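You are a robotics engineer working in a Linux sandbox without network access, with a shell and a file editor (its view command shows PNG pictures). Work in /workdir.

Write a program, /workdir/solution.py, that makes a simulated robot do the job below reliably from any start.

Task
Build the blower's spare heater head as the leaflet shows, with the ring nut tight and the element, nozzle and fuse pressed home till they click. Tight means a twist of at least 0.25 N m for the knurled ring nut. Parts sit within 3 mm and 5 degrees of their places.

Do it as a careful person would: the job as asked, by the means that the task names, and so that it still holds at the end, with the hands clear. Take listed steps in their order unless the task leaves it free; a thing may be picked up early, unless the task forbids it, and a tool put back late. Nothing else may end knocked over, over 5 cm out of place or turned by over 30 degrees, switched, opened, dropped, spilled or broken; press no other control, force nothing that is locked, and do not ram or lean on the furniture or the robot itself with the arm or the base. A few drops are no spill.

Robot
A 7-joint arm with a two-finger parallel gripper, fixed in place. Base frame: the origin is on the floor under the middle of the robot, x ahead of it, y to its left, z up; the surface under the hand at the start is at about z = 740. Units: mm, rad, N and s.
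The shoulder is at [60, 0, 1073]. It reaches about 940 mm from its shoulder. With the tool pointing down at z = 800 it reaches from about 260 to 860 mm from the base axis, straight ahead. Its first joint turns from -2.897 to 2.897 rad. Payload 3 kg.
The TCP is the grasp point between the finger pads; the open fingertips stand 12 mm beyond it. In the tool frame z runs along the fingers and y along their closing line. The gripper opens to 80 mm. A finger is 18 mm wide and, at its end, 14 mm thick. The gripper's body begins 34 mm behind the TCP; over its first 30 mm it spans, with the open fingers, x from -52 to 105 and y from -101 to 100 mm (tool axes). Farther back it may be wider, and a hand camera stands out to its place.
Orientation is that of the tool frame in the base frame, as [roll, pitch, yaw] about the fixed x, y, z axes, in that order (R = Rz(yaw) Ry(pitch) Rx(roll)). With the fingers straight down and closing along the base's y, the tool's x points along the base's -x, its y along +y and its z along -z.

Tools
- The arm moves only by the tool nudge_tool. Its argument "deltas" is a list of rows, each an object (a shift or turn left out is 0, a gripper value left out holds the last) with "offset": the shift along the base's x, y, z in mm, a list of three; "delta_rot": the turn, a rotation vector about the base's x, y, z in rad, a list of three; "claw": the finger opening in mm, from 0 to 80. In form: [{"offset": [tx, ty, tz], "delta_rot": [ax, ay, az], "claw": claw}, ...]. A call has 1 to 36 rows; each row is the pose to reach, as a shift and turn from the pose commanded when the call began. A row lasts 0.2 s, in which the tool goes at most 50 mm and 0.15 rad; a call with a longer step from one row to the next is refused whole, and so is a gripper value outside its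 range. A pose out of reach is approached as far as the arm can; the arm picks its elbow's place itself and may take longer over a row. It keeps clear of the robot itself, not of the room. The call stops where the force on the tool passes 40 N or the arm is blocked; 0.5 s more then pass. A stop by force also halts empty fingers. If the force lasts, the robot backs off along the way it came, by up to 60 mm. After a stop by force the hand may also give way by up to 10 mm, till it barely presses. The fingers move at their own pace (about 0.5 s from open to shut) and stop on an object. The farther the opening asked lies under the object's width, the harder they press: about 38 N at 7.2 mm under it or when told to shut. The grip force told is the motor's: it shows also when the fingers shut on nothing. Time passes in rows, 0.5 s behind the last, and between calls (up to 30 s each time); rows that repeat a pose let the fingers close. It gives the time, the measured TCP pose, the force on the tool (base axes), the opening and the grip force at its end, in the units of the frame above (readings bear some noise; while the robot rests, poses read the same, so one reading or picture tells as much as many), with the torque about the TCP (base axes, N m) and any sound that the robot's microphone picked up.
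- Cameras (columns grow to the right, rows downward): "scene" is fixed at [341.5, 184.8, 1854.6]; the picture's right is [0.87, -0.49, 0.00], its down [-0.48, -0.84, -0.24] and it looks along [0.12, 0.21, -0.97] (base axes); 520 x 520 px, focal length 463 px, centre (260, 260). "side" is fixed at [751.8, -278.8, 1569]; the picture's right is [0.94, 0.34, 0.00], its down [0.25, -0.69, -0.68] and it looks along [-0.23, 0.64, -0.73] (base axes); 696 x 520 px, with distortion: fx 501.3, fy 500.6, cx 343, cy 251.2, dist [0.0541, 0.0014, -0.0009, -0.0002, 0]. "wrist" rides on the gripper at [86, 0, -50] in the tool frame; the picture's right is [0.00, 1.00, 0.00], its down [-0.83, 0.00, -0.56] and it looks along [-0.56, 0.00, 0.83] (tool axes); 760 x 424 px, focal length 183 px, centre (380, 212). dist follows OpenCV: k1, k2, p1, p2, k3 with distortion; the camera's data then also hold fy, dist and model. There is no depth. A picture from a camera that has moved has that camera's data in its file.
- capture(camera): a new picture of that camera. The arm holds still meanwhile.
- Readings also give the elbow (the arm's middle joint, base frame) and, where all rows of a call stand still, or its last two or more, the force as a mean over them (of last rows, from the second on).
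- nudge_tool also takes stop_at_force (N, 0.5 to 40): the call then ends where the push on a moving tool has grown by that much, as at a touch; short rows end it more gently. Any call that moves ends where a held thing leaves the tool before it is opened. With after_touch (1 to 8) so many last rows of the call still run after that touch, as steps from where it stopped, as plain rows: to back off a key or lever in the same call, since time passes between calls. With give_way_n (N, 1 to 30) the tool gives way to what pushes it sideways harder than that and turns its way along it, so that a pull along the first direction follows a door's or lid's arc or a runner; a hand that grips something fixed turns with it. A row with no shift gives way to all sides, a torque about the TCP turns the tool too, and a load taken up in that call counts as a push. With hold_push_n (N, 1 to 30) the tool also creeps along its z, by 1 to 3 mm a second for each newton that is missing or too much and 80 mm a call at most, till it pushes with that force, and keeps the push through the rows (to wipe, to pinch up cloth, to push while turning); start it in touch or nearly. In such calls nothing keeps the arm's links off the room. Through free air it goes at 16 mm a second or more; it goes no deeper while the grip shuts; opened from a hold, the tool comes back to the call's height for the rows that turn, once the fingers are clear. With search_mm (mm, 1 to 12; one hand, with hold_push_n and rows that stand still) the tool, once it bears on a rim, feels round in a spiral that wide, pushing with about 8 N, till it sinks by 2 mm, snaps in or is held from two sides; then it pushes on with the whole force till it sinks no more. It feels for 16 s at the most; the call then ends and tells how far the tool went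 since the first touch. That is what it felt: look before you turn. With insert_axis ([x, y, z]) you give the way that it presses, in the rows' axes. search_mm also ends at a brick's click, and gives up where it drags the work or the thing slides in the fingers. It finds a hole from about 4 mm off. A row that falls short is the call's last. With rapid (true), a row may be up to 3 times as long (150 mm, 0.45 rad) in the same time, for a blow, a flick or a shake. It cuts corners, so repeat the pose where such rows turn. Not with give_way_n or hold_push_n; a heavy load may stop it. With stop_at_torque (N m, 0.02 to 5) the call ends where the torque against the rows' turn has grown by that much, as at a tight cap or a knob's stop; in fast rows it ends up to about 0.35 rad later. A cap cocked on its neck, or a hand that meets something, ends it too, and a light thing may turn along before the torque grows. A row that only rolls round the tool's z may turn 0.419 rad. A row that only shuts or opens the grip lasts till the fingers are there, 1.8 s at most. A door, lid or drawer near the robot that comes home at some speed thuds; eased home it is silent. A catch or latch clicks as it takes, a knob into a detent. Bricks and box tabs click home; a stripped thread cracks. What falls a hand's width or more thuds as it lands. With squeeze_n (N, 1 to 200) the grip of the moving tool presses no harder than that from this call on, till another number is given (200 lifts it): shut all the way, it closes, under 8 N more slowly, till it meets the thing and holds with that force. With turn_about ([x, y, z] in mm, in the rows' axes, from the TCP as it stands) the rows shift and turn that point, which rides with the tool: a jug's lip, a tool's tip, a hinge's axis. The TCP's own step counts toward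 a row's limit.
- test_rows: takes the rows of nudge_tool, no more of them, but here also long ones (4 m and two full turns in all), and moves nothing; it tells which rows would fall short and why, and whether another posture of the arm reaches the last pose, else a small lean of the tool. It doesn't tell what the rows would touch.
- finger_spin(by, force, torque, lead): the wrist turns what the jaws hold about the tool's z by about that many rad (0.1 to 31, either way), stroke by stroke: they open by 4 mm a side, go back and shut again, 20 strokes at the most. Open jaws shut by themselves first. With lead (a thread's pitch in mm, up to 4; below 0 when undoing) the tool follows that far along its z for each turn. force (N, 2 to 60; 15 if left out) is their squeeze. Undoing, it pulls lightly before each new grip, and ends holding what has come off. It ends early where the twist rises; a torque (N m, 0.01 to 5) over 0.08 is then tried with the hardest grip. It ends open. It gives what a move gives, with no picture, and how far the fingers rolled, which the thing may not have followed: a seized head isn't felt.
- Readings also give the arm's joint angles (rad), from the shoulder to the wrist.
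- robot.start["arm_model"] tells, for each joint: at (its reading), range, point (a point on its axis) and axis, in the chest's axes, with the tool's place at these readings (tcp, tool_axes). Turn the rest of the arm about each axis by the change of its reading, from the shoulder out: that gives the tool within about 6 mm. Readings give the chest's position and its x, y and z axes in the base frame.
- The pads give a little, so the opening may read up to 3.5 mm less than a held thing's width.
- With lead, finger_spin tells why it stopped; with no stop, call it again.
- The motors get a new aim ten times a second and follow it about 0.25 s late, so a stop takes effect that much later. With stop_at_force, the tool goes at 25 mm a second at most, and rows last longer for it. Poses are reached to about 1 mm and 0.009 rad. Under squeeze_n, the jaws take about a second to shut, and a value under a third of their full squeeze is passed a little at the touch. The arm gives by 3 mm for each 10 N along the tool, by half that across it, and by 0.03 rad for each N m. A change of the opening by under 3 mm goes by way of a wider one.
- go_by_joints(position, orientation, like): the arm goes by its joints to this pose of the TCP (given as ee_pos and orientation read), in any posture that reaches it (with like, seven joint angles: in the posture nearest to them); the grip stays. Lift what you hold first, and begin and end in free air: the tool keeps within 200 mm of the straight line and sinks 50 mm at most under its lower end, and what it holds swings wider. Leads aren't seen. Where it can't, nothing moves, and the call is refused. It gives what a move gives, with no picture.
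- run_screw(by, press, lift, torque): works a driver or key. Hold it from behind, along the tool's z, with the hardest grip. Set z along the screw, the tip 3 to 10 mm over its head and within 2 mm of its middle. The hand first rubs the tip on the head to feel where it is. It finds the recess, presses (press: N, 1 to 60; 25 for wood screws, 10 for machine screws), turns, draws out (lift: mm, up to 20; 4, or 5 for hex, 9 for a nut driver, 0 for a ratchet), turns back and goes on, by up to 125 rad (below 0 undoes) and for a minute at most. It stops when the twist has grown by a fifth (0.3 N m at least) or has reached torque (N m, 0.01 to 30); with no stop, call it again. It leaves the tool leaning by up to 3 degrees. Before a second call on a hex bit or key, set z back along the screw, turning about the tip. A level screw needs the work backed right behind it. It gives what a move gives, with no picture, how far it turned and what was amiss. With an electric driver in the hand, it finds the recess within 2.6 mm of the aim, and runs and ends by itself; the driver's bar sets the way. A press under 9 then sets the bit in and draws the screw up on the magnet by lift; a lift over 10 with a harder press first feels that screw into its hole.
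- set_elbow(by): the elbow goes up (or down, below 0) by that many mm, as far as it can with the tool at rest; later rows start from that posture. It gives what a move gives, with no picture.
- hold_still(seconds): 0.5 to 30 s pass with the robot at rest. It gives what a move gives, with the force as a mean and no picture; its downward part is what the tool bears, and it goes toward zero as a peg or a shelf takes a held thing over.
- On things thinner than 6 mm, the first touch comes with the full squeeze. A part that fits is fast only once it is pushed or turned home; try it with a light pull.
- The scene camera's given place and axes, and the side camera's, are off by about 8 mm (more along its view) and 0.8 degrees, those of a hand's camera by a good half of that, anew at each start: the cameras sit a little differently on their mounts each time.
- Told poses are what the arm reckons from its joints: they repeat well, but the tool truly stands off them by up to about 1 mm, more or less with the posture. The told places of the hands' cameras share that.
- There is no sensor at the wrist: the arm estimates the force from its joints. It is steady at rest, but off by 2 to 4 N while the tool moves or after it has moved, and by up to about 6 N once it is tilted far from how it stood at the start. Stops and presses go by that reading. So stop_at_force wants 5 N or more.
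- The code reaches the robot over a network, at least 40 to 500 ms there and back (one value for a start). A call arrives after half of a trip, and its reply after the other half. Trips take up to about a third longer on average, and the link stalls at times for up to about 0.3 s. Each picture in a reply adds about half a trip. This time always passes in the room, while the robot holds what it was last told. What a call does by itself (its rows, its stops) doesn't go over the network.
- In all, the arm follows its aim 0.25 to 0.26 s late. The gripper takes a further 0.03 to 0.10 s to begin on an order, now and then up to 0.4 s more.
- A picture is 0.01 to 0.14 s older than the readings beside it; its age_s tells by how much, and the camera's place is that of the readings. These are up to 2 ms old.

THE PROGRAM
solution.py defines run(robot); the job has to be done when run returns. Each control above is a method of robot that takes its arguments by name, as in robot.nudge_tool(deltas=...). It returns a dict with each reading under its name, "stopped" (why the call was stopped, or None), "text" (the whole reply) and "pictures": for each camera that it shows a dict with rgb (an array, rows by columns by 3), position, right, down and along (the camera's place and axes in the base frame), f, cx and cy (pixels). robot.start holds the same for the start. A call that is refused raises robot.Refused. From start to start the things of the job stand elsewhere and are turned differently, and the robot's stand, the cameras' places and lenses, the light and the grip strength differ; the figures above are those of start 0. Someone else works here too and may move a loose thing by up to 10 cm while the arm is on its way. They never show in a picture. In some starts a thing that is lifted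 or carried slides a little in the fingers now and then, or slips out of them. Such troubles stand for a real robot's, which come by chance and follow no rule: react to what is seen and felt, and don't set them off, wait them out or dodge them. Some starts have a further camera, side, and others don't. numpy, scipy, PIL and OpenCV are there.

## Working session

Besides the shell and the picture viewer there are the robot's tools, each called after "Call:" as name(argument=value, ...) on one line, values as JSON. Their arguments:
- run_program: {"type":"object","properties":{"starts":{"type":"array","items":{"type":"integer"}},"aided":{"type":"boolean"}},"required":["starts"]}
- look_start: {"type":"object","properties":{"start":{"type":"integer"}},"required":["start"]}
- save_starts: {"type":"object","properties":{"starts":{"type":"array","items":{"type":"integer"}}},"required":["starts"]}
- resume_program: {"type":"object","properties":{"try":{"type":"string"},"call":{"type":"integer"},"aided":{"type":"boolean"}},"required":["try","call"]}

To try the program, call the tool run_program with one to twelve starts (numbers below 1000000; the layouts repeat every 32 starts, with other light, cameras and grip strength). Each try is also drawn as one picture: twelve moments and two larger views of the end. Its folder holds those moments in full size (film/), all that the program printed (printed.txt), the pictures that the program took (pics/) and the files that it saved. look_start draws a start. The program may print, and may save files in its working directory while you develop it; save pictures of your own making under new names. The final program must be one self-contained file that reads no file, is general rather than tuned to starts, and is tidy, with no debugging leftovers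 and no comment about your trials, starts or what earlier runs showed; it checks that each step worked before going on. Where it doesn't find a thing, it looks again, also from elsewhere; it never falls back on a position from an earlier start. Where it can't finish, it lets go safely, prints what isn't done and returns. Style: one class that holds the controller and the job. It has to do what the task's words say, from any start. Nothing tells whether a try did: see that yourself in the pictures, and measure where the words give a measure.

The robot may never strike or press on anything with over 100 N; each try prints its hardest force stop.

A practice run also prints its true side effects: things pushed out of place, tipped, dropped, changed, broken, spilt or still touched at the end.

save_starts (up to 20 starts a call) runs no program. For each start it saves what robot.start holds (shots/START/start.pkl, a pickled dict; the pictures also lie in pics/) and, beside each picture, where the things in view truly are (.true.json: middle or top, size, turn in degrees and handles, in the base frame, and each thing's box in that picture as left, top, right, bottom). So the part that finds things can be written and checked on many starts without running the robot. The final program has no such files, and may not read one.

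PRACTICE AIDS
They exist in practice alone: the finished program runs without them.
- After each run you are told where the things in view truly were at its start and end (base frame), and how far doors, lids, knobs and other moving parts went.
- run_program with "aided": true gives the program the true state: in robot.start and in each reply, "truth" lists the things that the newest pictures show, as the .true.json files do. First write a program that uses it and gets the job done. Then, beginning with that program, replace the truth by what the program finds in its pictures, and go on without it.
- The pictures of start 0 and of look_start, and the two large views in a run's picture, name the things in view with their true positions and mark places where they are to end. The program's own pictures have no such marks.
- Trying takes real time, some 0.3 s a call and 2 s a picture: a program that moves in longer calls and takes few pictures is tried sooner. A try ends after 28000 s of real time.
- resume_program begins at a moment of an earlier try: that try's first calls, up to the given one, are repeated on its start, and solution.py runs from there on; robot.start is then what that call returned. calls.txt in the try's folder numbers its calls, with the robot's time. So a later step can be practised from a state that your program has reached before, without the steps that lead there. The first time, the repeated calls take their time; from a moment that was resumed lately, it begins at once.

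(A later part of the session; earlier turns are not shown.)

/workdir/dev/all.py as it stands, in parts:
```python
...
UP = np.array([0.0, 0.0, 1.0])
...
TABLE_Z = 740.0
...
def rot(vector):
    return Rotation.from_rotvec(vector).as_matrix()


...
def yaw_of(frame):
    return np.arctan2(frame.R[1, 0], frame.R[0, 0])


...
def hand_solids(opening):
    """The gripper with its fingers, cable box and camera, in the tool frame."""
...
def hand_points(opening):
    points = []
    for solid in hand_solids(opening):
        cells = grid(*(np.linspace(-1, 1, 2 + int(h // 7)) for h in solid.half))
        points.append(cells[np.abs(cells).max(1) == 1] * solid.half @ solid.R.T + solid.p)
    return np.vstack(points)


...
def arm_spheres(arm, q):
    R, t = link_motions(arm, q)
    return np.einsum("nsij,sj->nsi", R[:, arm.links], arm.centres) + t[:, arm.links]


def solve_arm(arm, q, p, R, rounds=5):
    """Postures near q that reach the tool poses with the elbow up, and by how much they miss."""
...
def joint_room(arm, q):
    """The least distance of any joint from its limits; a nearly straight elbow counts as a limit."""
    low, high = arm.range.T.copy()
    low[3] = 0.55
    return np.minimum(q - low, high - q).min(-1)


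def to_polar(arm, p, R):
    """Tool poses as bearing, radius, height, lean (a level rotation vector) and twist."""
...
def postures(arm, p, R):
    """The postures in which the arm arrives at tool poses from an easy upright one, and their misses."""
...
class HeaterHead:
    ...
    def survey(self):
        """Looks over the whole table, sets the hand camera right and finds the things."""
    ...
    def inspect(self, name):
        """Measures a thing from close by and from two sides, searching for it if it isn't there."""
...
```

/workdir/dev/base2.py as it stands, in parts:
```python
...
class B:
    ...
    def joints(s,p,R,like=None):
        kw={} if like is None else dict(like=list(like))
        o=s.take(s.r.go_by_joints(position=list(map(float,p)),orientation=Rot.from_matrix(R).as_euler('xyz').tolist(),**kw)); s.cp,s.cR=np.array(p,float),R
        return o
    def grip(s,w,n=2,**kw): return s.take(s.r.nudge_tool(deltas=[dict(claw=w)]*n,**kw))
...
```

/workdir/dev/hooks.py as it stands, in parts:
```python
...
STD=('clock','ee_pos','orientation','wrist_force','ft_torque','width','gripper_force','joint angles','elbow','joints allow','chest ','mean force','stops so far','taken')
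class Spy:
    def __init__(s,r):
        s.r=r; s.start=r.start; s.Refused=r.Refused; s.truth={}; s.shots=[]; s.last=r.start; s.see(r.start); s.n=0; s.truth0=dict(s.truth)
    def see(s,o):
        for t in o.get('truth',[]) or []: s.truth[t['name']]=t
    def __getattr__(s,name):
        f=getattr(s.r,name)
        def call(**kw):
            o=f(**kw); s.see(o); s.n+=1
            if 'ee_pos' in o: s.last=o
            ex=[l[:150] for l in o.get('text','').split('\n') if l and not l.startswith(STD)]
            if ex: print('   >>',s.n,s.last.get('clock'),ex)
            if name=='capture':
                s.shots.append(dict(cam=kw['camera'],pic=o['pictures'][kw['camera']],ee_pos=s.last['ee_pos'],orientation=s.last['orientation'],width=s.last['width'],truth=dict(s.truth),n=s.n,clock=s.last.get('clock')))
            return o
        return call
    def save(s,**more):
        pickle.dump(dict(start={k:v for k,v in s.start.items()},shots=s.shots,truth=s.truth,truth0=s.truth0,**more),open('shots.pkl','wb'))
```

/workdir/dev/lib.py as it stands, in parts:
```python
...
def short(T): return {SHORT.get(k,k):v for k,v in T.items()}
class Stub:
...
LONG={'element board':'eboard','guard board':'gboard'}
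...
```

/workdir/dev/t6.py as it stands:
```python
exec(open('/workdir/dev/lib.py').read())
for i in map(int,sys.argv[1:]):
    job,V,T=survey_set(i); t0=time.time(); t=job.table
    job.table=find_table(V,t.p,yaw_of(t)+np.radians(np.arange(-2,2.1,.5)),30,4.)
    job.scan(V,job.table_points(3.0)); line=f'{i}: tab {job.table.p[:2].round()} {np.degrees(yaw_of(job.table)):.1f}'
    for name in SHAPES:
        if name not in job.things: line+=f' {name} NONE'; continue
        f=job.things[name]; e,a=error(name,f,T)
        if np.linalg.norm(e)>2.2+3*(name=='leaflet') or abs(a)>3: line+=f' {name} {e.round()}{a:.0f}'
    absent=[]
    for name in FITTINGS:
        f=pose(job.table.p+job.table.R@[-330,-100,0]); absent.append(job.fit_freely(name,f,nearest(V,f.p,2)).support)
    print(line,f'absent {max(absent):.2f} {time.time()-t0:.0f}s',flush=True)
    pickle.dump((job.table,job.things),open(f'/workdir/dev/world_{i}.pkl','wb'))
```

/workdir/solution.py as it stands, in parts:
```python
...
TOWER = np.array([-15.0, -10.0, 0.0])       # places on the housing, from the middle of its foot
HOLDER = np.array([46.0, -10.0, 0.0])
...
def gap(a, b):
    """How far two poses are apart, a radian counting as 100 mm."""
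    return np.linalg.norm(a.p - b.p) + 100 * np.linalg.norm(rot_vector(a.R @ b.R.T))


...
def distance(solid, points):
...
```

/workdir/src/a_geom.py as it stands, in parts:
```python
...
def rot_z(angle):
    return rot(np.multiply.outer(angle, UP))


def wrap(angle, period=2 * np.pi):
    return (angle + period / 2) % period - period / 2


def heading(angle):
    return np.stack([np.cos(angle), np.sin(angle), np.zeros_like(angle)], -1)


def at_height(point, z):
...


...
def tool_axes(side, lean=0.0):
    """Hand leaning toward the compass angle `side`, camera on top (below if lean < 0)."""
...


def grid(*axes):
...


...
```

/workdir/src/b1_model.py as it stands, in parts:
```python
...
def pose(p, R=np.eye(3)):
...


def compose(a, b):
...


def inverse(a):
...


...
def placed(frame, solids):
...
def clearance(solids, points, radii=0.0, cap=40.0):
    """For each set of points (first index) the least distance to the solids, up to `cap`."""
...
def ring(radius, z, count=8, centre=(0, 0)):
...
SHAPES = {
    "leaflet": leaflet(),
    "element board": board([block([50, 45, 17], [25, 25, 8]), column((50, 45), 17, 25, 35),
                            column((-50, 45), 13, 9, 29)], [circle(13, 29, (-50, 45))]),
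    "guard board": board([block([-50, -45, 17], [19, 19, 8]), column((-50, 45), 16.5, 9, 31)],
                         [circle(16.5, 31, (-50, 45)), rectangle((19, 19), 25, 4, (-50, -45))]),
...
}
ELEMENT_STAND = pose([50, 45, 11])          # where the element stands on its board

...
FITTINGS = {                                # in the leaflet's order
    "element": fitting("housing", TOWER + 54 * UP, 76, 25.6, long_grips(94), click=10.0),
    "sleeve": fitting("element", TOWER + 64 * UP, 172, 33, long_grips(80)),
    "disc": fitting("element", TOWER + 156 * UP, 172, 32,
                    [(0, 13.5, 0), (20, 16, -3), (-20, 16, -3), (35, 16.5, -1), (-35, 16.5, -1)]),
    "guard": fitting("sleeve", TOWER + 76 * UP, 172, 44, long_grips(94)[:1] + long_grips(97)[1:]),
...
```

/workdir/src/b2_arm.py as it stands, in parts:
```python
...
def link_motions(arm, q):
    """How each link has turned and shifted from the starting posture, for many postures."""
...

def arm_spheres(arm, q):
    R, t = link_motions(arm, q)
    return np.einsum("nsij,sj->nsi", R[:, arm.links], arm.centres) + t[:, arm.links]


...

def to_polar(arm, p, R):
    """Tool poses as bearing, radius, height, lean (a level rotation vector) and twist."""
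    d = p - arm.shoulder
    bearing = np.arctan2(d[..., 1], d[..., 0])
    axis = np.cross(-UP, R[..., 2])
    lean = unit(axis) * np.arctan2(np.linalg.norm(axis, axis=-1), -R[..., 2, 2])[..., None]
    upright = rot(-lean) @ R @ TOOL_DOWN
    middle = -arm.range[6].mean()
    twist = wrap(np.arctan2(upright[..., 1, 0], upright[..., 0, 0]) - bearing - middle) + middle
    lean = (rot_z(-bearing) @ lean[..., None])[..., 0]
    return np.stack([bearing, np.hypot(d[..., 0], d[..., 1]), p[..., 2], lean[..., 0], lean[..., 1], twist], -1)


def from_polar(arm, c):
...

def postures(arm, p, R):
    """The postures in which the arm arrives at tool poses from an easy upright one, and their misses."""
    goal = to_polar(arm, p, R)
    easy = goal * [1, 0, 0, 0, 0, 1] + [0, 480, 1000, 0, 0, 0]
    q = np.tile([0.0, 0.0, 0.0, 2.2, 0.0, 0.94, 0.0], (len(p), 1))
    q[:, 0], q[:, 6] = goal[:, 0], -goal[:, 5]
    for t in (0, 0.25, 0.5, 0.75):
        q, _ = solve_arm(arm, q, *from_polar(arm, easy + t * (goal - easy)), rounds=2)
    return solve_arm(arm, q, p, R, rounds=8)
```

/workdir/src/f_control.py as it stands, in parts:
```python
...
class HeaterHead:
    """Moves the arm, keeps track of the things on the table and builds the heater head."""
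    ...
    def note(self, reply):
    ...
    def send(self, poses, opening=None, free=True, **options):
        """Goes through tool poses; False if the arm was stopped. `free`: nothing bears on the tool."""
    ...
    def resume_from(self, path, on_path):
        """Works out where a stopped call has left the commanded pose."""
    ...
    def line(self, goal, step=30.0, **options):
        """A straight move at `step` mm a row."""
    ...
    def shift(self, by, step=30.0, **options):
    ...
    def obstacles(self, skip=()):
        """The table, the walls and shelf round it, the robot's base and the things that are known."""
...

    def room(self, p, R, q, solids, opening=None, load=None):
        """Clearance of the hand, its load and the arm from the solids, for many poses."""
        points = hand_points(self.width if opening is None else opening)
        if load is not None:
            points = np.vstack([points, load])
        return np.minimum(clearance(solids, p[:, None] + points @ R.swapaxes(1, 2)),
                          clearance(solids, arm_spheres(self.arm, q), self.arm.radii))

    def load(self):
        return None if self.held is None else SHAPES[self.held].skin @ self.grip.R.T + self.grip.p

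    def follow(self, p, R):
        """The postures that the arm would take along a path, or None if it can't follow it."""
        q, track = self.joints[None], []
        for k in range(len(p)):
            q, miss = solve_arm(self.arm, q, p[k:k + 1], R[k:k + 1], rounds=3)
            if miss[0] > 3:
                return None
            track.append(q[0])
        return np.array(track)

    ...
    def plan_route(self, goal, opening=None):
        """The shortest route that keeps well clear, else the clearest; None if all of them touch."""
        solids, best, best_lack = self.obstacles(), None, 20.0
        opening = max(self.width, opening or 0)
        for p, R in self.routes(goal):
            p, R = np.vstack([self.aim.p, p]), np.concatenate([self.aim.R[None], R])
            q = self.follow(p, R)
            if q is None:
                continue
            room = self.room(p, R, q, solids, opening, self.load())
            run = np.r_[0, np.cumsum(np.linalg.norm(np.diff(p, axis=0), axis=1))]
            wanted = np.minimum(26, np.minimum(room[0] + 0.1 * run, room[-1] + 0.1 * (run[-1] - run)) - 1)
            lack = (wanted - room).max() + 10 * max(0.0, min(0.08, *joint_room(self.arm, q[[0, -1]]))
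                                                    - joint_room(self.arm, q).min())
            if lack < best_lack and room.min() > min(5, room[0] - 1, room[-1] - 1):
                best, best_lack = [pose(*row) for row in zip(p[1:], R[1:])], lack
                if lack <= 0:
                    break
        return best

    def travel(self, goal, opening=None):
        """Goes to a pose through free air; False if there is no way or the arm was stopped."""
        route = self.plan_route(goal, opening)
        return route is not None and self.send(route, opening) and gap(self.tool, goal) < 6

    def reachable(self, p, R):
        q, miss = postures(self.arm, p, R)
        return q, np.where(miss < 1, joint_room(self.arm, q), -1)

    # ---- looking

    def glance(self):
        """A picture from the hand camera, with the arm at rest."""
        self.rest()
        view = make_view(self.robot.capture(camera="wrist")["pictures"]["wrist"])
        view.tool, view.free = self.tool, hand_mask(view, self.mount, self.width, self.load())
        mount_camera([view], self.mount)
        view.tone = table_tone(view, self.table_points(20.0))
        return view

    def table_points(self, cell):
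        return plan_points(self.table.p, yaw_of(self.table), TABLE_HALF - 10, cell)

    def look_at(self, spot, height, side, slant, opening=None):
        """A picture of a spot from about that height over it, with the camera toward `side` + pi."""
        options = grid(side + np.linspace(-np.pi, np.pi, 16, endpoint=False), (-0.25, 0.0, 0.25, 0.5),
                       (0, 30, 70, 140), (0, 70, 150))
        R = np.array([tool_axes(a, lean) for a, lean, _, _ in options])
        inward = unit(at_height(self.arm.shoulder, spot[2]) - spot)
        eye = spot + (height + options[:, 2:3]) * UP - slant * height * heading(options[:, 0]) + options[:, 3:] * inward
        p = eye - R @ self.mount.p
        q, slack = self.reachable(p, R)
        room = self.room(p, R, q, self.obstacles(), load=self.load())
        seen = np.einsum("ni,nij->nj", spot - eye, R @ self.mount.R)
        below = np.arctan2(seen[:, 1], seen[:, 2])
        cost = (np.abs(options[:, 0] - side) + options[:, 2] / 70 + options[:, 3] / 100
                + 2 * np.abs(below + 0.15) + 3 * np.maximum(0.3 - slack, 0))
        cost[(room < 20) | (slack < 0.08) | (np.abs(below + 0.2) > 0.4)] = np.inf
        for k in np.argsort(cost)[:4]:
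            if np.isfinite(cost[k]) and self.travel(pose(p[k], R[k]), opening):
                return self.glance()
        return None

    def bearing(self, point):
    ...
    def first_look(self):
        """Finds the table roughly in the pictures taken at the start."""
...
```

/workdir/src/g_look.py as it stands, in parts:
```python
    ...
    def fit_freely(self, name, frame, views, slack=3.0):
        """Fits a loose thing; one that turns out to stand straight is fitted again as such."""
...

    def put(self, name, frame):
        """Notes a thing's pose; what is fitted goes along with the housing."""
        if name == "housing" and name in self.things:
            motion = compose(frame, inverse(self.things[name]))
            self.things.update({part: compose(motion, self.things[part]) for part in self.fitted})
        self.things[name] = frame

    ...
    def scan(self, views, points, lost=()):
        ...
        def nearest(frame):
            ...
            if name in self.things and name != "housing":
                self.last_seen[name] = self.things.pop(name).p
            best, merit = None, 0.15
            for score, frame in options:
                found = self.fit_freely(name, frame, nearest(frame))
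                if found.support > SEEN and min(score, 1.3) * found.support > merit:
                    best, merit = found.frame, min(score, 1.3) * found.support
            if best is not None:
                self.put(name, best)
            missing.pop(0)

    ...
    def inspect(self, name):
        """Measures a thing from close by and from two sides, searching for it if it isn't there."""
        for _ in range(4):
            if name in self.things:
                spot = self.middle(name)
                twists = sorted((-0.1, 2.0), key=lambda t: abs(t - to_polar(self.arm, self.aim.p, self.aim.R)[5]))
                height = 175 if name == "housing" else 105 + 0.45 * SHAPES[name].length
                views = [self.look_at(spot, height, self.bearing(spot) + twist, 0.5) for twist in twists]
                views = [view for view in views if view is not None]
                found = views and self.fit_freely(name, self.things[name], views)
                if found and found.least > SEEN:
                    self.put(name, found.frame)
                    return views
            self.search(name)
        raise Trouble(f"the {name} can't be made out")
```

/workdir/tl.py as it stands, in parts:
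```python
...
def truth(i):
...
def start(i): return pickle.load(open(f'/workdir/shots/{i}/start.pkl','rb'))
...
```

```bash
cd /workdir; python3 - <<'E'
s=open('/workdir/src/g_look.py').read()
s=s.replace('''    def put(self, name, frame):''','''    def fit_thoroughly(self, name, frame, views):
        """Fits a loose thing from several first guesses: higher, lower, and tipped every way."""
        guesses = [frame]
        if name in FITTINGS and name != "element":
            guesses += [pose(frame.p + z * UP, frame.R) for z in (-7, 7)]
            if SHAPES[name].length < 60:
                middle = frame.R[:, 2] * SHAPES[name].length / 2
                guesses += [pose(frame.p + middle - R @ middle, R @ frame.R) for R in rot(ring(0.35, 0, 6))]
        return max((self.fit_freely(name, guess, views) for guess in guesses), key=lambda found: found.support)

    def put(self, name, frame):''')
s=s.replace('''                self.put(name, best)
''','''                self.put(name, self.fit_thoroughly(name, best, nearest(best)).frame)
''').replace('found = views and self.fit_freely(name, self.things[name], views)','found = views and self.fit_thoroughly(name, self.things[name], views)')
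open('/workdir/src/g_look.py','w').write(s)
s=open('/workdir/src/f_control.py').read()
a=s.index('    def room(self'); b=s.index('    def load(self')
s=s[:a]+'''    def room(self, p, R, q, solids, opening=None, load=None):
        """Clearance of the hand, its load and the arm from the solids, for many poses."""
        points = hand_points(self.width if opening is None else opening)
        if load is not None:
            points = np.vstack([points, load])
        return np.minimum(clearance(solids, p[:, None] + points @ R.swapaxes(1, 2)),
                          clearance(solids, arm_spheres(self.arm, q), self.arm.radii))

'''+s[b:]
open('/workdir/src/f_control.py','w').write(s)
E
cat > src/h_job.py <<'E'

    # ---- choosing grips

    def seat(self, name, height=None):
        """The pose of a part on the housing, at its final height unless another is given."""
        place = FITTINGS[name].seat.p
        return compose(self.things["housing"], pose(place if height is None else at_height(place, height)))

    def awkwardness(self, tools, lifts, opening, skip=(), close=()):
        """A cost for working at each tool pose and straight above it; infinite where it can't be done.

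        The things named in `close` are measured well, so the hand may come nearer to them, as to the ground.
        """
        p, R = np.array([tool.p for tool in tools]), np.array([tool.R for tool in tools])
        solids = self.obstacles([*skip, *close])
        ground = [s for s in solids if s.p[2] + s.half[2] < TABLE_Z + 11 and s.R[2, 2] > 0.99]
        rest = [s for s in solids if not any(s is g for g in ground)]
        near = [solid for name in close for solid in placed(self.things[name], SHAPES[name].solids)]
        points = p[:, None] + hand_points(opening) @ R.swapaxes(1, 2)
        room = np.minimum(20 * clearance(ground, points), 10 * clearance(near, points))
        for lift in np.linspace(0, lifts[-1], 2 + int(lifts[-1] // 20)):
            room = np.minimum(room, np.minimum(clearance(rest, points + lift * UP), 10 * clearance(near, points + lift * UP)))
        cost, slack, fit = np.full(len(p), np.inf), np.ones(len(p)), np.flatnonzero(room > 2.5)
        if len(fit):
            q = None
            for lift in lifts:
                q, miss = postures(self.arm, p[fit] + lift * UP, R[fit]) if q is None else solve_arm(
                    self.arm, q, p[fit] + lift * UP, R[fit], rounds=6)
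                slack[fit] = np.minimum(slack[fit], np.where(miss < 1, joint_room(self.arm, q), -1))
                room[fit] = np.minimum(room[fit], clearance(solids + near, arm_spheres(self.arm, q), self.arm.radii) - 3)
            twist = to_polar(self.arm, p, R)[:, 5]
            cost = np.maximum(16 - room, 0) ** 2 / 30 + 40 * np.maximum(0.3 - slack, 0) ** 2 + 0.1 * np.abs(twist - 0.9)
            cost[(room <= 2.5) | (slack < 0.04)] = np.inf
        return cost

    def placings(self, name, grip, turns):
        """Tool poses that put a part, so gripped, on the housing at each turn about its axis, and their costs."""
        fitting = FITTINGS[name]
        low = self.seat(name, self.release_height(name, grip))
        tools = [compose(compose(low, pose(np.zeros(3), rot_z(turn))), inverse(grip)) for turn in turns]
        rise = self.seat(name, fitting.mouth + 25).p[2] - low.p[2]
        return tools, self.awkwardness(tools, (0, rise), fitting.width + 9, close=["housing"] + self.fitted)

    def release_height(self, name, grip):
        """The height at which the hand lets go: the nut slides the last of its way down the guard."""
        if name != "nut":
            return FITTINGS[name].seat.p[2]
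        heights = np.arange(NUT_REST, 197.0)
        hand = (hand_points(FITTINGS[name].width) - grip.p) @ grip.R
        room = clearance(placed(pose(76 * UP), SHAPES["guard"].solids), hand + heights[:, None, None] * UP)
        return heights[min(np.flatnonzero(room < 4).max(initial=0) + 1, len(heights) - 1)]

    def plan_grasp(self, name):
        """The tool pose at which to take the part so that it can also be fitted, or None."""
        turns = np.arange(24) * np.pi / 12
        best, least = None, np.inf
        for rank, (lean, height, out) in enumerate(FITTINGS[name].grips):
            if 0.25 * rank >= least:
                break
            hand = pose([out, 0, height], tool_axes(0.0, lean))
            tools = [compose(self.things[name], compose(pose(np.zeros(3), rot_z(turn)), hand)) for turn in turns]
            cost = self.awkwardness(tools, (0, 60), self.approach_opening(name), skip=[name]) + 0.25 * rank
            if cost.min() < least:
                fitting = self.placings(name, inverse(hand), turns)[1]
                cost += np.minimum(fitting, np.roll(fitting, 12)) if name == "element" else fitting.min()
                if cost.min() < least:
                    best, least = tools[cost.argmin()], cost.min()
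        return best

    @staticmethod
    def approach_opening(name):
        return FITTINGS[name].width + 13.0

    def plan_strokes(self):
        """The widest arc round the tower over which the hand can turn the nut, as (first side, last side)."""
        sides = np.arange(-90, 91) * np.pi / 36 + self.bearing(self.seat("nut").p) + np.pi
        sides = sides[54:127]
        tools = [self.stroke_pose(side, NUT_REST) for side in sides]
        return sides, self.awkwardness([pose(tool.p - 6 * UP, tool.R) for tool in tools], (0, 12), 78.0, skip=["nut"],
                                       close=["housing"] + [name for name in self.fitted if name != "nut"])

    def stroke_pose(self, side, height):
        return pose(self.seat("nut", height + 14).p + 5 * heading(side), tool_axes(side, np.radians(78)))
E
python3 - <<'E'
s=open('/workdir/src/b1_model.py').read()
s=s.replace('''ELEMENT_STAND = pose''','''NUT_REST = 70.0                             # the height at which the nut lies on the thread's start
ELEMENT_STAND = pose''')
open('/workdir/src/b1_model.py','w').write(s)
E
cat >> dev/lib.py <<'E'
def world(i):
    """job with things placed from the survey (layouts < 22) or from the truth"""
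    job=HeaterHead(Stub(tl.start(i)))
    if i<22: job.table,job.things=pickle.load(open(f'/workdir/dev/world_{i}.pkl','rb')); return job
    job.first_look(); T=short(tl.truth(i))
    for name in SHAPES:
        t=T.get(LONG.get(name,name))
        if t is None: continue
        y=np.radians(t['yaw'])
        if name=='leaflet': job.things[name]=pose(at_height(t['centre'],740)-94*heading(y+np.pi/2),rot_z(y+np.pi/2))
        elif name in FITTINGS and t['tilt']>45:
            R=rot_z(y)@rot([0,np.pi/2,0]); job.things[name]=pose(np.array(t['centre'])-R[:,2]*SHAPES[name].length/2,R)
        elif name in FITTINGS: job.things[name]=pose(np.array(t['centre'])-UP*(SHAPES[name].length/2-(t['tilt']>3)*3),rot_z(y))
        else: job.things[name]=pose(at_height(t['centre'],740),rot_z(y))
    if 'leaflet' not in job.things: job.things['leaflet']=compose(job.table,pose([130,300,0]))
    return job
E
cat > dev/t14.py <<'E'
exec(open('/workdir/dev/lib.py').read())
for i in map(int,sys.argv[1:]):
    job=world(i); line=f'{i}:'; t0=time.time()
    for name in FITTINGS:
        if name not in job.things: line+=f' {name}?'; continue
        g=job.plan_grasp(name)
        if g is None: line+=f' {name} NONE'
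        else:
            h=compose(inverse(job.things[name]),g); lean=np.degrees(np.arctan2(h.R[2,0],-h.R[2,2])); c=job.awkwardness([g],(0,60),job.approach_opening(name),skip=[name])[0]
            c2=job.placings(name,inverse(h),np.arange(24)*np.pi/12 if name!='element' else (0,np.pi))[1].min()
            if abs(lean-np.degrees(FITTINGS[name].grips[0][0]))>1 or c+c2>.7: line+=f' {name} {lean:.0f} {c:.1f}+{c2:.1f}'
        job.things[name]=job.seat(name); job.fitted.append(name)
        if name=='nut':
            s,c=job.plan_strokes(); arc=''.join('#' if x<1 else '+' if x<4 else '-' if np.isfinite(x) else '.' for x in c)
    print(f'{line:75s}',arc,f'{time.time()-t0:.0f}s',flush=True)
E
export OMP_NUM_THREADS=1 OPENBLAS_NUM_THREADS=1; (python3 dev/t6.py 4 17;python3 dev/t14.py $(seq 0 15) > /tmp/o1 2>&1 & python3 dev/t14.py $(seq 16 31) > /tmp/o2 2>&1; wait); cat /tmp/o1 /tmp/o2
```

```text
4: tab [ 651. -100.] 0.0 absent 0.07 25s
17: tab [528. 532.] 45.0 absent 0.11 26s
0: disc 35 1.6+0.0 nozzle 20 0.1+0.0                                        ....##############.............##+................####+--.--+########.... 2s
1:                                                                          ....+######################................................#########+.... 2s
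2: guard 90 2.2+0.1 fuse NONE                                               ...........................+#####+...........#############............... 5s
3: sleeve -20 0.0+0.0 guard 20 0.1+0.0                                      .........+#######################+...........####.............-##+....... 2s
4:                                                                          ........####...............######+...........######################...... 2s
5: nozzle 20 0.2+0.0                                                        ###...............###############+...........#############.............## 2s
6:                                                                          .........#######################.............####........................ 3s
7: sleeve -80 0.1+0.0 nozzle 20 0.1+0.0                                     ...........+#...............#####+...........##################.......... 4s
8:                                                                          ...........######################+....................###+............... 3s
9:                                                                          .................##..........................###########................. 3s
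10: sleeve -35 0.0+0.0 disc 20 0.0+0.0 nozzle 20 0.0+0.0                    ......###########################+...........#.............++##.......... 4s
11: nozzle 20 0.1+0.0                                                       .........-###########................................++++########+....... 4s
12: guard 20 0.0+0.0 nozzle 20 0.1+0.0                                      ..............#####.............#+.................########.............. 3s
13:                                                                         .......................##########+...........################............ 3s
14: nozzle 20 0.1+0.0                                                       .............####...............-............###########################. 3s
15:                                                                         #######+-+######+.............###+...............######################## 3s
16: sleeve 70 0.2+0.1                                                       .......................-###..................#######+++##................ 3s
17: sleeve 35 0.2+0.0 nozzle 20 0.1+0.0                                     .....................####....................#############............... 2s
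18: sleeve NONE                                                             .................################+...........###......................... 2s
19: sleeve 20 0.3+0.0 fuse NONE                                             ...........+###...............###+...........###################......... 3s
20: sleeve -80 0.9+0.0                                                      .......................+###..................###################......... 3s
21:                                                                         #################################+..............####...............###### 2s
22: disc 20 0.1+0.0                                                         ......+#########..............###-..............-######################+. 2s
23: disc NONE nozzle 35 0.2+0.0                                             ........###.............####.................####################........ 2s
24: guard -50 0.3+0.0                                                       ...................##############................++##.................... 3s
25: element 20 0.1+0.2 sleeve 20 0.0+0.2 disc -20 0.0+0.0 guard 20 0.0+0.2 nozzle -20 0.1+0.0 fuse -35 0.0+0.1 ......................................................................... 4s
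26: sleeve -50 0.2+0.0                                                      .............+###################+...........#........................... 4s
27:                                                                         #####################................................#################### 2s
28:                                                                         ........................####.................####+....-+######........... 2s
29: guard 20 0.1+0.0 nozzle 20 0.1+0.0                                      ..........................####...............###########+................ 2s
30: guard 20 0.1+0.0 fuse NONE                                              ..........................#######+...........###########................. 3s
31: sleeve -20 0.1+0.0                                                      ..........................+##+...............##.......................... 3s
```

```bash
cd /workdir; cat > dev/t15.py <<'E'
exec(open('/workdir/dev/lib.py').read())
for i in (25,31,12,9):
    job=world(i)
    for name in list(FITTINGS)[:5]: job.things[name]=job.seat(name); job.fitted.append(name)
    H=job.things['housing']; c=job.seat('nut').p; b=job.bearing(c)
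    print(i,'r',np.hypot(*(c-job.arm.shoulder)[:2]).round(),'robot at housing angle',np.degrees(wrap(b+np.pi-yaw_of(H))).round(), 'table',((c-job.table.p)@job.table.R).round())
    if i==25: print(job.arm.range.T)
    sides=b+np.pi+np.radians(np.arange(-120,121,20)); T=[job.stroke_pose(s,64) for s in sides]; p=np.array([t.p for t in T]); R=np.array([t.R for t in T])
    q,miss=postures(job.arm,p,R); pts=p[:,None]+hand_points(78)@R.swapaxes(1,2)
    r1=clearance(placed(H,SHAPES['housing'].solids),pts); r2=clearance(job.obstacles(['housing']+job.fitted),pts); r3=clearance(job.obstacles(),arm_spheres(job.arm,q),job.arm.radii)
    for k in range(len(sides)):
        if i==25 or 2<k<10: print('  ',-120+20*k,q[k].round(1),miss[k].round(),r1[k].round(),r2[k].round(),r3[k].round())
E
python3 dev/t15.py
```

```text
25 r 818.0 robot at housing angle 52.0 table [168.  22.  64.]
[[-2.86 -1.73 -2.86  0.1  -2.86 -0.58 -3.65]
 [ 2.86  1.73  2.86  3.04  2.86  3.12  2.08]]
   -120 [ 1.   1.5 -0.1  0.4 -0.7  2.1 -0.9] 181.0 14.0 -30.0 29.0
   -100 [ 1.1  1.3 -0.1  0.9 -1.   1.7 -0.9] 121.0 14.0 -34.0 40.0
   -80 [ 1.   1.6 -0.1  0.3 -1.3  1.5 -1.2] 31.0 -4.0 -38.0 -3.0
   -60 [ 1.   1.2 -0.   1.  -1.6  1.2 -0.9] 0.0 -8.0 -29.0 20.0
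   -40 [ 0.9  1.1 -0.   1.3 -2.   0.9 -0.7] 0.0 -5.0 -28.0 40.0
   -20 [ 0.8  1.  -0.1  1.4 -2.5  0.7 -0.4] 0.0 0.0 -3.0 40.0
   0 [ 0.7  1.3  0.   1.3 -0.  -0.6 -3.1] 130.0 1.0 11.0 -25.0
   20 [ 1.4  1.1 -0.8  1.6  2.9  0.8 -3.6] 716.0 -12.0 16.0 40.0
   40 [ 0.9  0.9 -0.2  1.7  2.7  1.1 -3.6] 920.0 -11.0 31.0 40.0
   60 [0.5 1.2 0.  1.  1.6 1.2 0.9] 0.0 -12.0 35.0 40.0
   80 [0.5 1.6 0.1 0.3 1.3 1.5 1.2] 31.0 5.0 35.0 40.0
   100 [0.4 1.3 0.1 0.9 1.  1.7 0.9] 121.0 14.0 35.0 40.0
   120 [0.5 1.5 0.1 0.4 0.7 2.1 0.9] 181.0 14.0 35.0 40.0
31 r 752.0 robot at housing angle 2.0 table [96. 38. 64.]
   -60 [ 0.9  1.  -0.   1.4 -1.6  1.2 -0.7] 0.0 14.0 -6.0 40.0
   -40 [ 0.9  0.9 -0.   1.6 -2.1  1.  -0.5] 0.0 5.0 22.0 40.0
   -20 [ 0.8  0.8 -0.   1.7 -2.6  0.8 -0.3] 0.0 -8.0 35.0 40.0
   0 [ 0.7  1.1 -0.   1.8  0.  -0.6 -3.1] 248.0 -7.0 35.0 -19.0
   20 [ 1.6  1.1 -1.   1.9  2.9  0.9 -3.6] 649.0 -8.0 31.0 40.0
   40 [ 0.9  0.8 -0.3  2.   2.8  1.3 -3.6] 952.0 9.0 35.0 16.0
   60 [0.4 1.  0.  1.4 1.6 1.2 0.7] 0.0 -8.0 35.0 11.0
12 r 652.0 robot at housing angle 54.0 table [22. 76. 64.]
   -60 [ 0.6  0.8 -0.   1.8 -1.7  1.3 -0.5] 0.0 -8.0 35.0 40.0
   -40 [ 0.6  0.7 -0.   2.  -2.1  1.1 -0.4] 0.0 -6.0 35.0 40.0
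   -20 [ 0.5  0.6 -0.   2.1 -2.6  1.  -0.2] 0.0 2.0 35.0 40.0
   0 [ 0.4  0.9  0.   2.3 -0.  -0.6 -3.1] 402.0 -1.0 35.0 -3.0
   20 [ 1.5  1.  -1.1  2.3  2.9  0.9 -3.6] 677.0 -11.0 35.0 40.0
   40 [ 0.6  0.6 -0.3  2.3  2.8  1.3 -3.6] 991.0 -13.0 35.0 40.0
   60 [0.1 0.8 0.  1.8 1.7 1.3 0.5] 0.0 -12.0 35.0 40.0
9 r 709.0 robot at housing angle 141.0 table [53. 71. 64.]
   -60 [ 1.1  0.9 -0.   1.6 -1.7  1.2 -0.6] 0.0 -14.0 35.0 40.0
   -40 [ 1.   0.8 -0.   1.8 -2.1  1.  -0.4] 0.0 -12.0 35.0 40.0
   -20 [ 0.9  0.7 -0.   1.9 -2.6  0.9 -0.2] 0.0 -5.0 35.0 40.0
   0 [ 0.8  1.   0.   2.   0.  -0.6 -3.1] 316.0 13.0 35.0 -11.0
   20 [ 1.9  1.1 -1.1  2.1  2.9  0.9 -3.6] 648.0 14.0 35.0 40.0
   40 [ 1.   0.7 -0.3  2.1  2.8  1.3 -3.6] 968.0 14.0 35.0 20.0
   60 [0.5 0.9 0.  1.6 1.7 1.2 0.6] 0.0 14.0 35.0 40.0
```

```bash
cd /workdir; cat > dev/t16.py <<'E'
exec(open('/workdir/dev/lib.py').read())
H=hand_solids(78)
def dense(s): 
    c=grid(*(np.linspace(-1,1,2+int(h//1.5)) for h in s.half)); return c[np.abs(c).max(1)==1]*s.half@s.R.T+s.p
P=[dense(s) for s in H]; G=placed(pose([0,0,76]),SHAPES['guard'].solids)
for lean in (78,74,72,70,68,66,-62,-66,-70,-74):
  for out in (5,8):
    R=tool_axes(0.,np.radians(lean)); l=np.radians(abs(lean)); line=f'{lean} out {out}:'
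    # span of the pad on the nut's axis
    zz=np.arange(-15,15,.1); t=np.stack([-out*np.sign(lean)+0*zz,0*zz,zz],1)@R; ok=zz[(abs(t[:,0])<8.8)&(t[:,2]<9.6)&(t[:,2]>-6)]
    for h in (84.6+1,):
        W=[p@R.T+[out*np.sign(lean),0,h] for p in P]
        line+=f' pad {ok.min():.0f}..{ok.max():.0f} guard: '+' '.join(f'{clearance(G,w[None])[0]:.0f}' for w in W[:5])+f' lowest: body {W[1][:,2].min():.0f} box {W[2][:,2].min():.0f} at {abs(W[2][W[2][:,2].argmin(),0]):.0f} cam {W[3][:,2].min():.0f} at {abs(W[3][W[3][:,2].argmin(),0]):.0f}'
    print(line)
E
python3 dev/t16.py; ls runs/011_start1/pics runs/012_start1/pics runs/013_start1/film | tr '\n' ' '; grep -h "J " runs/01[123]_start1/printed.txt | head -8; sed -n 1,40p dev/e10.py
```

```text
78 out 5: pad -10..8 guard: 12 36 25 8 26 lowest: body 71 box 43 at 53 cam 172 at 44
78 out 8: pad -9..7 guard: 15 39 28 11 29 lowest: body 71 box 43 at 56 cam 172 at 47
74 out 5: pad -11..8 guard: 10 33 26 1 20 lowest: body 75 box 46 at 56 cam 174 at 38
74 out 8: pad -7..7 guard: 13 36 29 4 23 lowest: body 75 box 46 at 59 cam 174 at 41
72 out 5: pad -11..8 guard: 9 32 26 -3 17 lowest: body 78 box 48 at 57 cam 175 at 34
72 out 8: pad -6..7 guard: 12 35 29 -0 20 lowest: body 78 box 48 at 60 cam 175 at 37
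70 out 5: pad -11..7 guard: 8 30 26 -7 14 lowest: body 80 box 50 at 58 cam 176 at 31
70 out 8: pad -6..6 guard: 11 33 29 -4 17 lowest: body 80 box 50 at 61 cam 176 at 34
68 out 5: pad -12..7 guard: 7 28 26 -7 11 lowest: body 82 box 52 at 60 cam 177 at 28
68 out 8: pad -6..6 guard: 10 31 29 -7 14 lowest: body 82 box 52 at 63 cam 177 at 31
66 out 5: pad -12..7 guard: 6 27 27 -8 7 lowest: body 84 box 54 at 61 cam 178 at 25
66 out 8: pad -6..6 guard: 9 30 30 -8 10 lowest: body 84 box 54 at 64 cam 178 at 28
-62 out 5: pad -11..7 guard: 4 23 -8 40 40 lowest: body 89 box 128 at 25 cam 19 at 110
-62 out 8: pad -5..6 guard: 7 26 -5 40 40 lowest: body 89 box 128 at 28 cam 19 at 113
-66 out 5: pad -12..7 guard: 6 27 -3 40 40 lowest: body 84 box 127 at 28 cam 12 at 106
-66 out 8: pad -6..6 guard: 9 30 -0 40 40 lowest: body 84 box 127 at 31 cam 12 at 109
-70 out 5: pad -11..7 guard: 8 30 1 40 40 lowest: body 80 box 125 at 31 cam 5 at 100
-70 out 8: pad -6..6 guard: 11 33 4 40 40 lowest: body 80 box 125 at 34 cam 5 at 103
-74 out 5: pad -11..8 guard: 10 33 5 40 40 lowest: body 75 box 123 at 34 cam -1 at 94
-74 out 8: pad -7..7 guard: 13 36 8 40 40 lowest: body 75 box 123 at 37 cam -1 at 97
runs/011_start1/pics: 117_wrist.json 117_wrist.png 123_wrist.json 123_wrist.png 125_wrist.json 125_wrist.png 130_wrist.json 130_wrist.png 134_wrist.json 134_wrist.png 135_side.json 135_side.png 139_wrist.json 139_wrist.png 144_wrist.json 144_wrist.png 157_wrist.json 157_wrist.png 158_side.json 158_side.png  runs/012_start1/pics: 159_side.json 159_side.png 163_wrist.json 163_wrist.png 166_wrist.json 166_wrist.png 202_wrist.json 202_wrist.png 203_side.json 203_side.png  runs/013_start1/film: 00_196s.png 01_208s.png 02_233s.png 03_246s.png 04_261s.png 05_275s.png 06_307s.png 07_325s.png 08_344s.png 09_364s.png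 10_406s.png 11_416s.png      J [0.005, 0.735, -0.079, 1.449, -0.012, 1.831, -0.07] [332.9, -4.8, 1252.0]
     J [-0.009, 0.993, -0.065, 1.382, 0.002, 1.634, -0.068] [369.8, -8.0, 1176.0]
     J [0.199, 0.639, 0.045, 1.457, 0.173, 1.899, 0.23] [308.9, 54.1, 1278.0]
     J [0.557, 1.061, 0.093, 0.726, -0.436, 2.157, -0.457] [323.8, 173.1, 1155.0]
     J [0.77, 0.681, 0.119, 1.799, -1.063, 1.766, -0.543] [242.0, 188.9, 1266.9]
     J [0.726, 0.791, 0.084, 1.813, -1.101, 1.656, -0.456] [267.1, 193.1, 1236.8]
     J [0.747, 0.651, 0.08, 2.096, -1.34, 1.496, -0.382] [244.0, 179.0, 1273.9]
     J [0.749, 0.525, 0.056, 2.347, -1.651, 1.353, -0.274] [225.0, 160.1, 1305.0]
def run(robot):
    b=B(robot); T=b.truth
    H=np.array([563.6,164.7,0])
    th=np.radians(78)
    def pose(beta,back,z): 
        return H+[np.cos(beta)*back,np.sin(beta)*back,z],ori(beta,-th)
    def arc(b0,b1,back,z,claw=None,step=0.12,hold=1,**kw):
        n=int(np.ceil(abs(b1-b0)/step))
        return b.send([pose(t,back,z) for t in list(np.linspace(b0,b1,n+1)[1:])+[b1]*hold],claw,**kw)
    b.cp,b.cR=pose(1.55,5,817)
    arc(1.55,2.45,5,817); b.show('back')
    be=2.45
    for press in (0,3,6):
        b.go(*pose(be,5,818)); b.show('free')
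        b.grip(0,n=1,squeeze_n=200); b.show('grip')
        b.go(*pose(be,5,818-press)); b.show('press %d'%press)
        for k in range(5):
            arc(be,be-0.03,5,818-press); be-=0.03; b.show('turn'); b.tr('nut','housing')
        b.still(0.6); b.show('still')
        b.go(*pose(be,5,818)); b.show('unpress')
        b.grip(76,n=1); b.still(0.6); b.show('open'); b.tr('nut','housing')
    b.go(*pose(be,80,830),claw=80); b.go(*pose(be,110,1000))
    b.go([520,200,1060],ori(1.0,-0.3)); b.go([480,-200,1000],ori(-0.5))
    b.cap(tag='nozzle'); c=np.array(T['nozzle']['centre']); R=ori(-0.5)
    b.go([c[0],c[1],830],R); b.go([c[0],c[1],761],R,step=6,stop_at_force=6); b.show('at nozzle'); b.cap(tag='at')
    b.grip(0,n=1); b.show('gripped'); b.tr('nozzle'); b.cap(tag='gripped')
    b.go([c[0],c[1],1000]); b.tr('nozzle'); b.show('up')
    R=ori(0.3)
    b.go(H+[0,0,1000],R); b.go(H+[0,0,975],R,step=8); b.cap(tag='over'); b.show('over'); b.tr('nozzle','guard'); b.cap('side')
    for k in range(22):
        o=b.go(b.cp-[0,0,1.5],hold=1); b.show('down'); b.tr('nozzle','guard')
        if 'snap' in o['text'] or o['stopped']: break
    b.go(b.cp-[0,0,1.5],hold=1); b.show('down'); b.tr('nozzle','guard')
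    b.go(b.cp+[0,0,6],step=2); b.show('pull'); b.tr('nozzle','guard')
    b.go(b.p); b.grip(70,n=1); b.show('open'); b.tr('nozzle','guard','housing'); b.cap(tag='released')
    b.go(H+[0,0,1030]); b.cap(tag='above')
    b.save()
```

```bash
cd /workdir; python3 - <<'E'
s=open('/workdir/src/b2_arm.py').read()
a=s.index('def postures(')
s=s[:a]+'''def postures(arm, p, R):
    """Postures for tool poses and their room to the joint limits (-1 where the pose is out of reach).

    They are those that the arm comes to from an easy upright one, unless a flipped wrist does much better.
    """
    goal = to_polar(arm, p, R)
    easy = goal * [1, 0, 0, 0, 0, 1] + [0, 480, 1000, 0, 0, 0]
    q = np.tile([0.0, 0.0, 0.0, 2.2, 0.0, 0.94, 0.0], (len(p), 1))
    q[:, 0], q[:, 6] = goal[:, 0], -goal[:, 5]
    for t in (0, 0.25, 0.5, 0.75):
        q, _ = solve_arm(arm, q, *from_polar(arm, easy + t * (goal - easy)), rounds=2)
    q, slack = settle_arm(arm, q, p, R, 8)
    for side in (-1, 1):
        poor = np.flatnonzero((slack < 0.2) & (R[:, 2, 2] > -0.85))
        if len(poor):
            seed = np.tile([0.0, 0.7, 0.0, 1.8, 2.1 * side, 0.9, 0.4 * side], (len(poor), 1))
            seed[:, 0] = goal[poor, 0]
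            other, room = settle_arm(arm, seed, p[poor], R[poor], 14)
            better = room > slack[poor] + 0.1
            q[poor[better]], slack[poor[better]] = other[better], room[better]
    return q, slack
'''
s=s.replace('''def to_polar(''','''def settle_arm(arm, q, p, R, rounds):
    q, miss = solve_arm(arm, q, p, R, rounds)
    return q, np.where((miss < 1) & (np.abs(q[:, 2]) < 0.3), joint_room(arm, q), -1)


def to_polar(''')
s=s.replace('''def arm_spheres(''','''def tool_poses(arm, q):
    R, t = link_motions(arm, q)
    return R[:, 6] @ arm.tcp + t[:, 6], R[:, 6] @ arm.R


def arm_spheres(''')
open('/workdir/src/b2_arm.py','w').write(s)
s=open('/workdir/src/f_control.py').read()
a=s.index('    def travel('); b=s.index('    # ---- looking')
s=s[:a]+'''    def travel(self, goal, opening=None):
        """Goes to a pose through free air; False if there is no way or the arm was stopped."""
        route = self.plan_route(goal, opening)
        if route is None and self.change_posture(goal):
            route = self.plan_route(goal, opening)
        return route is not None and self.send(route, opening) and gap(self.tool, goal) < 6

    def change_posture(self, goal):
        """Rises and swings the joints into the posture from which rows can reach the goal."""
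        q, slack = postures(self.arm, goal.p[None], goal.R[None])
        ends = np.array([to_polar(self.arm, end.p, end.R) for end in (goal, self.aim)])
        for radius, height in ((600, 1060), (520, 1130)) if slack[0] > 0 else ():
            raised = ends.copy()
            raised[:, 1], raised[:, 2] = radius, height
            there, here = (pose(*from_polar(self.arm, end)) for end in raised)
            wanted, route = self.follow(*from_polar(self.arm, np.linspace(ends[0], raised[0], 12)), q[0]), self.plan_route(here)
            if wanted is None or route is None or not self.send(route):
                continue
            swept = np.linspace(self.joints, wanted[-1], 30)
            if self.room(*tool_poses(self.arm, swept), swept, self.obstacles(), load=self.load()).min() < 30:
                continue
            try:
                reply = self.robot.go_by_joints(position=there.p.tolist(), like=wanted[-1].tolist(),
                                                orientation=Rotation.from_matrix(there.R).as_euler("xyz").tolist())
            except self.robot.Refused:
                continue
            self.note(reply)
            self.resume_from([there, there], not reply["stopped"])
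            return not reply["stopped"]
        return False

'''+s[b:]
s=s.replace('''    def follow(self, p, R):
        """The postures that the arm would take along a path, or None if it can't follow it."""
        q, track = self.joints[None], []''','''    def follow(self, p, R, first):
        """The postures that the arm would take along a path, or None if it can't follow it."""
        q, track = first[None], []''').replace('q = self.follow(p, R)','q = self.follow(p, R, self.joints)').replace('q, slack = self.reachable(p, R)','q, slack = postures(self.arm, p, R)')
open('/workdir/src/f_control.py','w').write(s)
s=open('/workdir/src/h_job.py').read()
s=s.replace('''                q, miss = postures(self.arm, p[fit] + lift * UP, R[fit]) if q is None else solve_arm(
                    self.arm, q, p[fit] + lift * UP, R[fit], rounds=6)
                slack[fit] = np.minimum(slack[fit], np.where(miss < 1, joint_room(self.arm, q), -1))
''','''                q, play = postures(self.arm, p[fit], R[fit]) if q is None else settle_arm(
                    self.arm, q, p[fit] + lift * UP, R[fit], 7)
                slack[fit] = np.minimum(slack[fit], play)
''')
open('/workdir/src/h_job.py','w').write(s)
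s=open('/workdir/dev/hooks.py').read()
s=s.replace("if ex: print('   >>',s.n,s.last.get('clock'),ex)","if ex: log('   >>',s.n,s.last.get('clock'),ex)")
s=s.replace("class Spy:","def log(*a):\n    with open('log.txt','a') as f: print(*a,file=f)\nclass Spy:")
open('/workdir/dev/hooks.py','w').write(s)
E
cat > dev/s2.py <<'E'
def run(robot):
    spy=Spy(robot); job=HeaterHead(spy)
    job.first_look(); job.survey(); job.inspect('housing'); H=job.things['housing']; log('housing',H.p,spy.last['clock'])
    def touch(tag,p,R,opening,depth):
        if not job.travel(pose(p+30*UP,R),opening): log(tag,'no way'); return
        job.line(pose(p,R)); ok=job.shift(-depth*UP,step=.8,stop_at_force=5,free=False); job.rest()
        log(tag,ok,'tcp',job.tool.p,'F',job.force,'q',job.joints)
        pts=job.tool.p+hand_points(opening)@job.tool.R.T; log('   model',clearance(job.obstacles(),pts[None]),pts[:,2].min())
        job.shift(40*UP)
    b=job.bearing(H.p)
    spots=job.table_points(20.).reshape(-1,3); d=np.min([distance(s,spots) for s in job.solids()],0); r=np.linalg.norm(spots-job.arm.shoulder,axis=1)
    spot=spots[np.argmax(np.minimum(d,200)-abs(r-680)*.6)]; log('spot',spot)
    touch('table',at_height(spot,760),tool_axes(job.bearing(spot)),0.,14)
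    touch('pipe',H.p+H.R@[-15,50,68],tool_axes(b+np.pi,.3),0.,14)
    touch('holder',H.p+H.R@(HOLDER+[9,0,66]),tool_axes(b+np.pi,.3),0.,14)
    for a in (0,.5,-.5):
        R=tool_axes(b+a,-np.radians(15)); c=hand_solids(0)[3]; low=R@(c.p+c.R@[11.5,0,11.5])
        p=H.p+H.R@TOWER+82*UP+20.5*heading(b+a+np.pi)-low
        if postures(job.arm,p[None],R[None])[1][0]>.1: log('cam low',low); touch('camera',p,R,0.,16); break
    for off in (-1.0,.6,.3):
        touch('box %.1f'%off,at_height(spot,790),tool_axes(job.bearing(spot)+np.pi+off,np.radians(75)),60.,18)
    p=job.aim.p; s0=job.bearing(spot)+np.pi
    for off in np.arange(.25,-.3,-.05):
        ok=job.line(pose(p,tool_axes(s0+off,np.radians(75)))); log(round(off,2),ok,job.joints,round(gap(job.tool,job.aim),1))
        if not ok: break
    log(job.look_at(spot,300,job.bearing(spot),.2) is not None,job.joints,spy.last['clock'])
    spy.save()
E
cat src/*.py dev/hooks.py dev/s2.py > solution.py; python3 -c "import ast;ast.parse(open('solution.py').read())"; ls src
```

```text
a_geom.py
b1_model.py
b2_arm.py
c_table.py
d_find.py
f_control.py
g_look.py
h_job.py
```

Call:
run_program(starts=[6], aided=true)

```text
start 6: the program ran to its end; ended at 202 s after 75 calls; force stops 0; side effects: none; picture: runs/020_start6/film.png
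truly, at the start (base frame, mm): heater housing middle [604.0, 127.0, 778.0], turned -154.0 degrees; mica sleeve middle [569.0, 361.0, 785.0], turned 40.0 degrees; diffuser disc middle [528.0, 278.0, 746.0], turned -109.0 degrees; ribbed guard middle [791.0, 61.0, 800.0], turned -137.0 degrees; heating element middle [675.0, 451.0, 810.0], turned -99.0 degrees; knurled ring nut middle [605.0, -183.0, 759.0], turned -111.0 degrees; copper nozzle middle [803.0, -195.0, 766.0], turned -134.0 degrees; thermal fuse middle [684.0, 11.0, 760.0], turned -106.0 degrees; element board middle [638.0, 507.0, 757.0], turned -99.0 degrees
truly, at the end (base frame, mm): heater housing middle [604.0, 127.0, 778.0], turned -154.0 degrees; mica sleeve middle [569.0, 361.0, 785.0], turned 40.0 degrees; diffuser disc middle [528.0, 278.0, 746.0], turned -109.0 degrees; ribbed guard middle [791.0, 61.0, 800.0], turned -137.0 degrees; heating element middle [675.0, 451.0, 810.0], turned -99.0 degrees; knurled ring nut middle [605.0, -183.0, 759.0], turned -111.0 degrees; copper nozzle middle [803.0, -195.0, 766.0], turned -134.0 degrees; thermal fuse middle [684.0, 11.0, 760.0], turned -106.0 degrees; element board middle [638.0, 507.0, 757.0], turned -99.0 degrees
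```

```bash
cd /workdir; cut -c1-220 runs/020_start6/log.txt
```

```text
housing [603.36 126.58 739.88] 81.5
spot [331.5 529.8 740. ]
   >> 33 92.5 ["stopped in row 14: the force on the tool changed by as much as was asked; the commanded pose now lies on the row's line, as far along as the tool got"]
table False tcp [331.5 530.  751.8] F [ 1.  -0.2  0.3] q [ 1.21  0.69 -0.11  2.    0.15  0.46 -0.1 ]
   model [-0.23] 739.7737289862403
   >> 38 107.2 ["stopped in row 9: the force on the tool changed by as much as was asked; the commanded pose now lies on the row's line, as far along as the tool got"]
pipe False tcp [638.4  88.5 803.7] F [ 1.5 -0.5  0. ] q [ 0.14  0.52  0.02  2.26  0.13  0.06 -3.34]
   model [-0.23] 789.5449314322276
   >> 43 117.8 ["stopped in row 13: the force on the tool changed by as much as was asked; the commanded pose now lies on the row's line, as far along as the tool got"]
holder False tcp [549.3 111.8 798.7] F [ 0.5 -0.8  0.3] q [ 0.22  0.41 -0.01  2.54 -0.04 -0.11 -3.11]
   model [1.37] 784.5449314322276
cam low [-100.5   -23.38   16.69]
   >> 48 134.2 ["stopped in row 19: the force on the tool changed by as much as was asked; the commanded pose now lies on the row's line, as far along as the tool got"]
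camera False tcp [693.4 161.  793.1] F [ 0.6 -1.3 -0.1] q [ 0.73  0.75 -0.45  1.92  0.79  0.35 -0.52]
   model [-4.31] 779.1410635780004
   >> 54 155.0 ["stopped in row 18: the force on the tool changed by as much as was asked; the commanded pose now lies on the row's line, as far along as the tool got"]
box -1.0 False tcp [331.8 529.7 778.4] F [-0.1 -2.  -0.8] q [ 1.98  0.93 -0.65  2.01 -1.42  0.8  -0.36]
   model [-1.9] 738.0989170417519
   >> 61 176.9 ["stopped in row 18: the force on the tool changed by as much as was asked; the commanded pose now lies on the row's line, as far along as the tool got"]
box 0.6 False tcp [331.2 529.7 778.5] F [ 1.8  0.  -0.2] q [ 1.32  0.74 -0.39  2.21  2.4   1.3   0.36]
   model [-1.93] 738.0672420701804
   >> 66 188.3 ["stopped in row 19: the force on the tool changed by as much as was asked; the commanded pose now lies on the row's line, as far along as the tool got"]
box 0.3 False tcp [331.8 529.9 778.1] F [ 1.4 -1.7 -0.4] q [ 1.37  0.7  -0.34  2.27  2.79  1.18  0.28]
   model [-2.18] 737.817471530162
0.25 True [ 1.38  0.57 -0.33  2.32  2.82  1.1   0.26] 0.4
0.2 True [ 1.18  0.55 -0.13  2.32  2.86  1.05  0.14] 1.1
0.15 True [ 0.54  0.61  0.46  2.3   2.85  0.96 -0.17] 0.6
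0.1 True [-0.02  0.96  0.94  2.28  2.86  0.86 -0.68] 1.0
0.05 True [-0.27  1.35  1.09  2.26  2.86  0.78 -1.11] 2.8
0.0 True [-0.29  1.4   1.1   2.25  2.86  0.77 -1.16] 6.9
   >> 75 201.3 ['out of reach, approached as far as the arm can: row 1 (row 1: joint 5 at its end (1 is at the shoulder); short by 0.0 mm and 0.052 rad)']
-0.05 False [-0.3   1.42  1.11  2.26  2.85  0.78 -1.18] 0.0
False [-0.3   1.42  1.11  2.26  2.85  0.78 -1.18] 201.3
```

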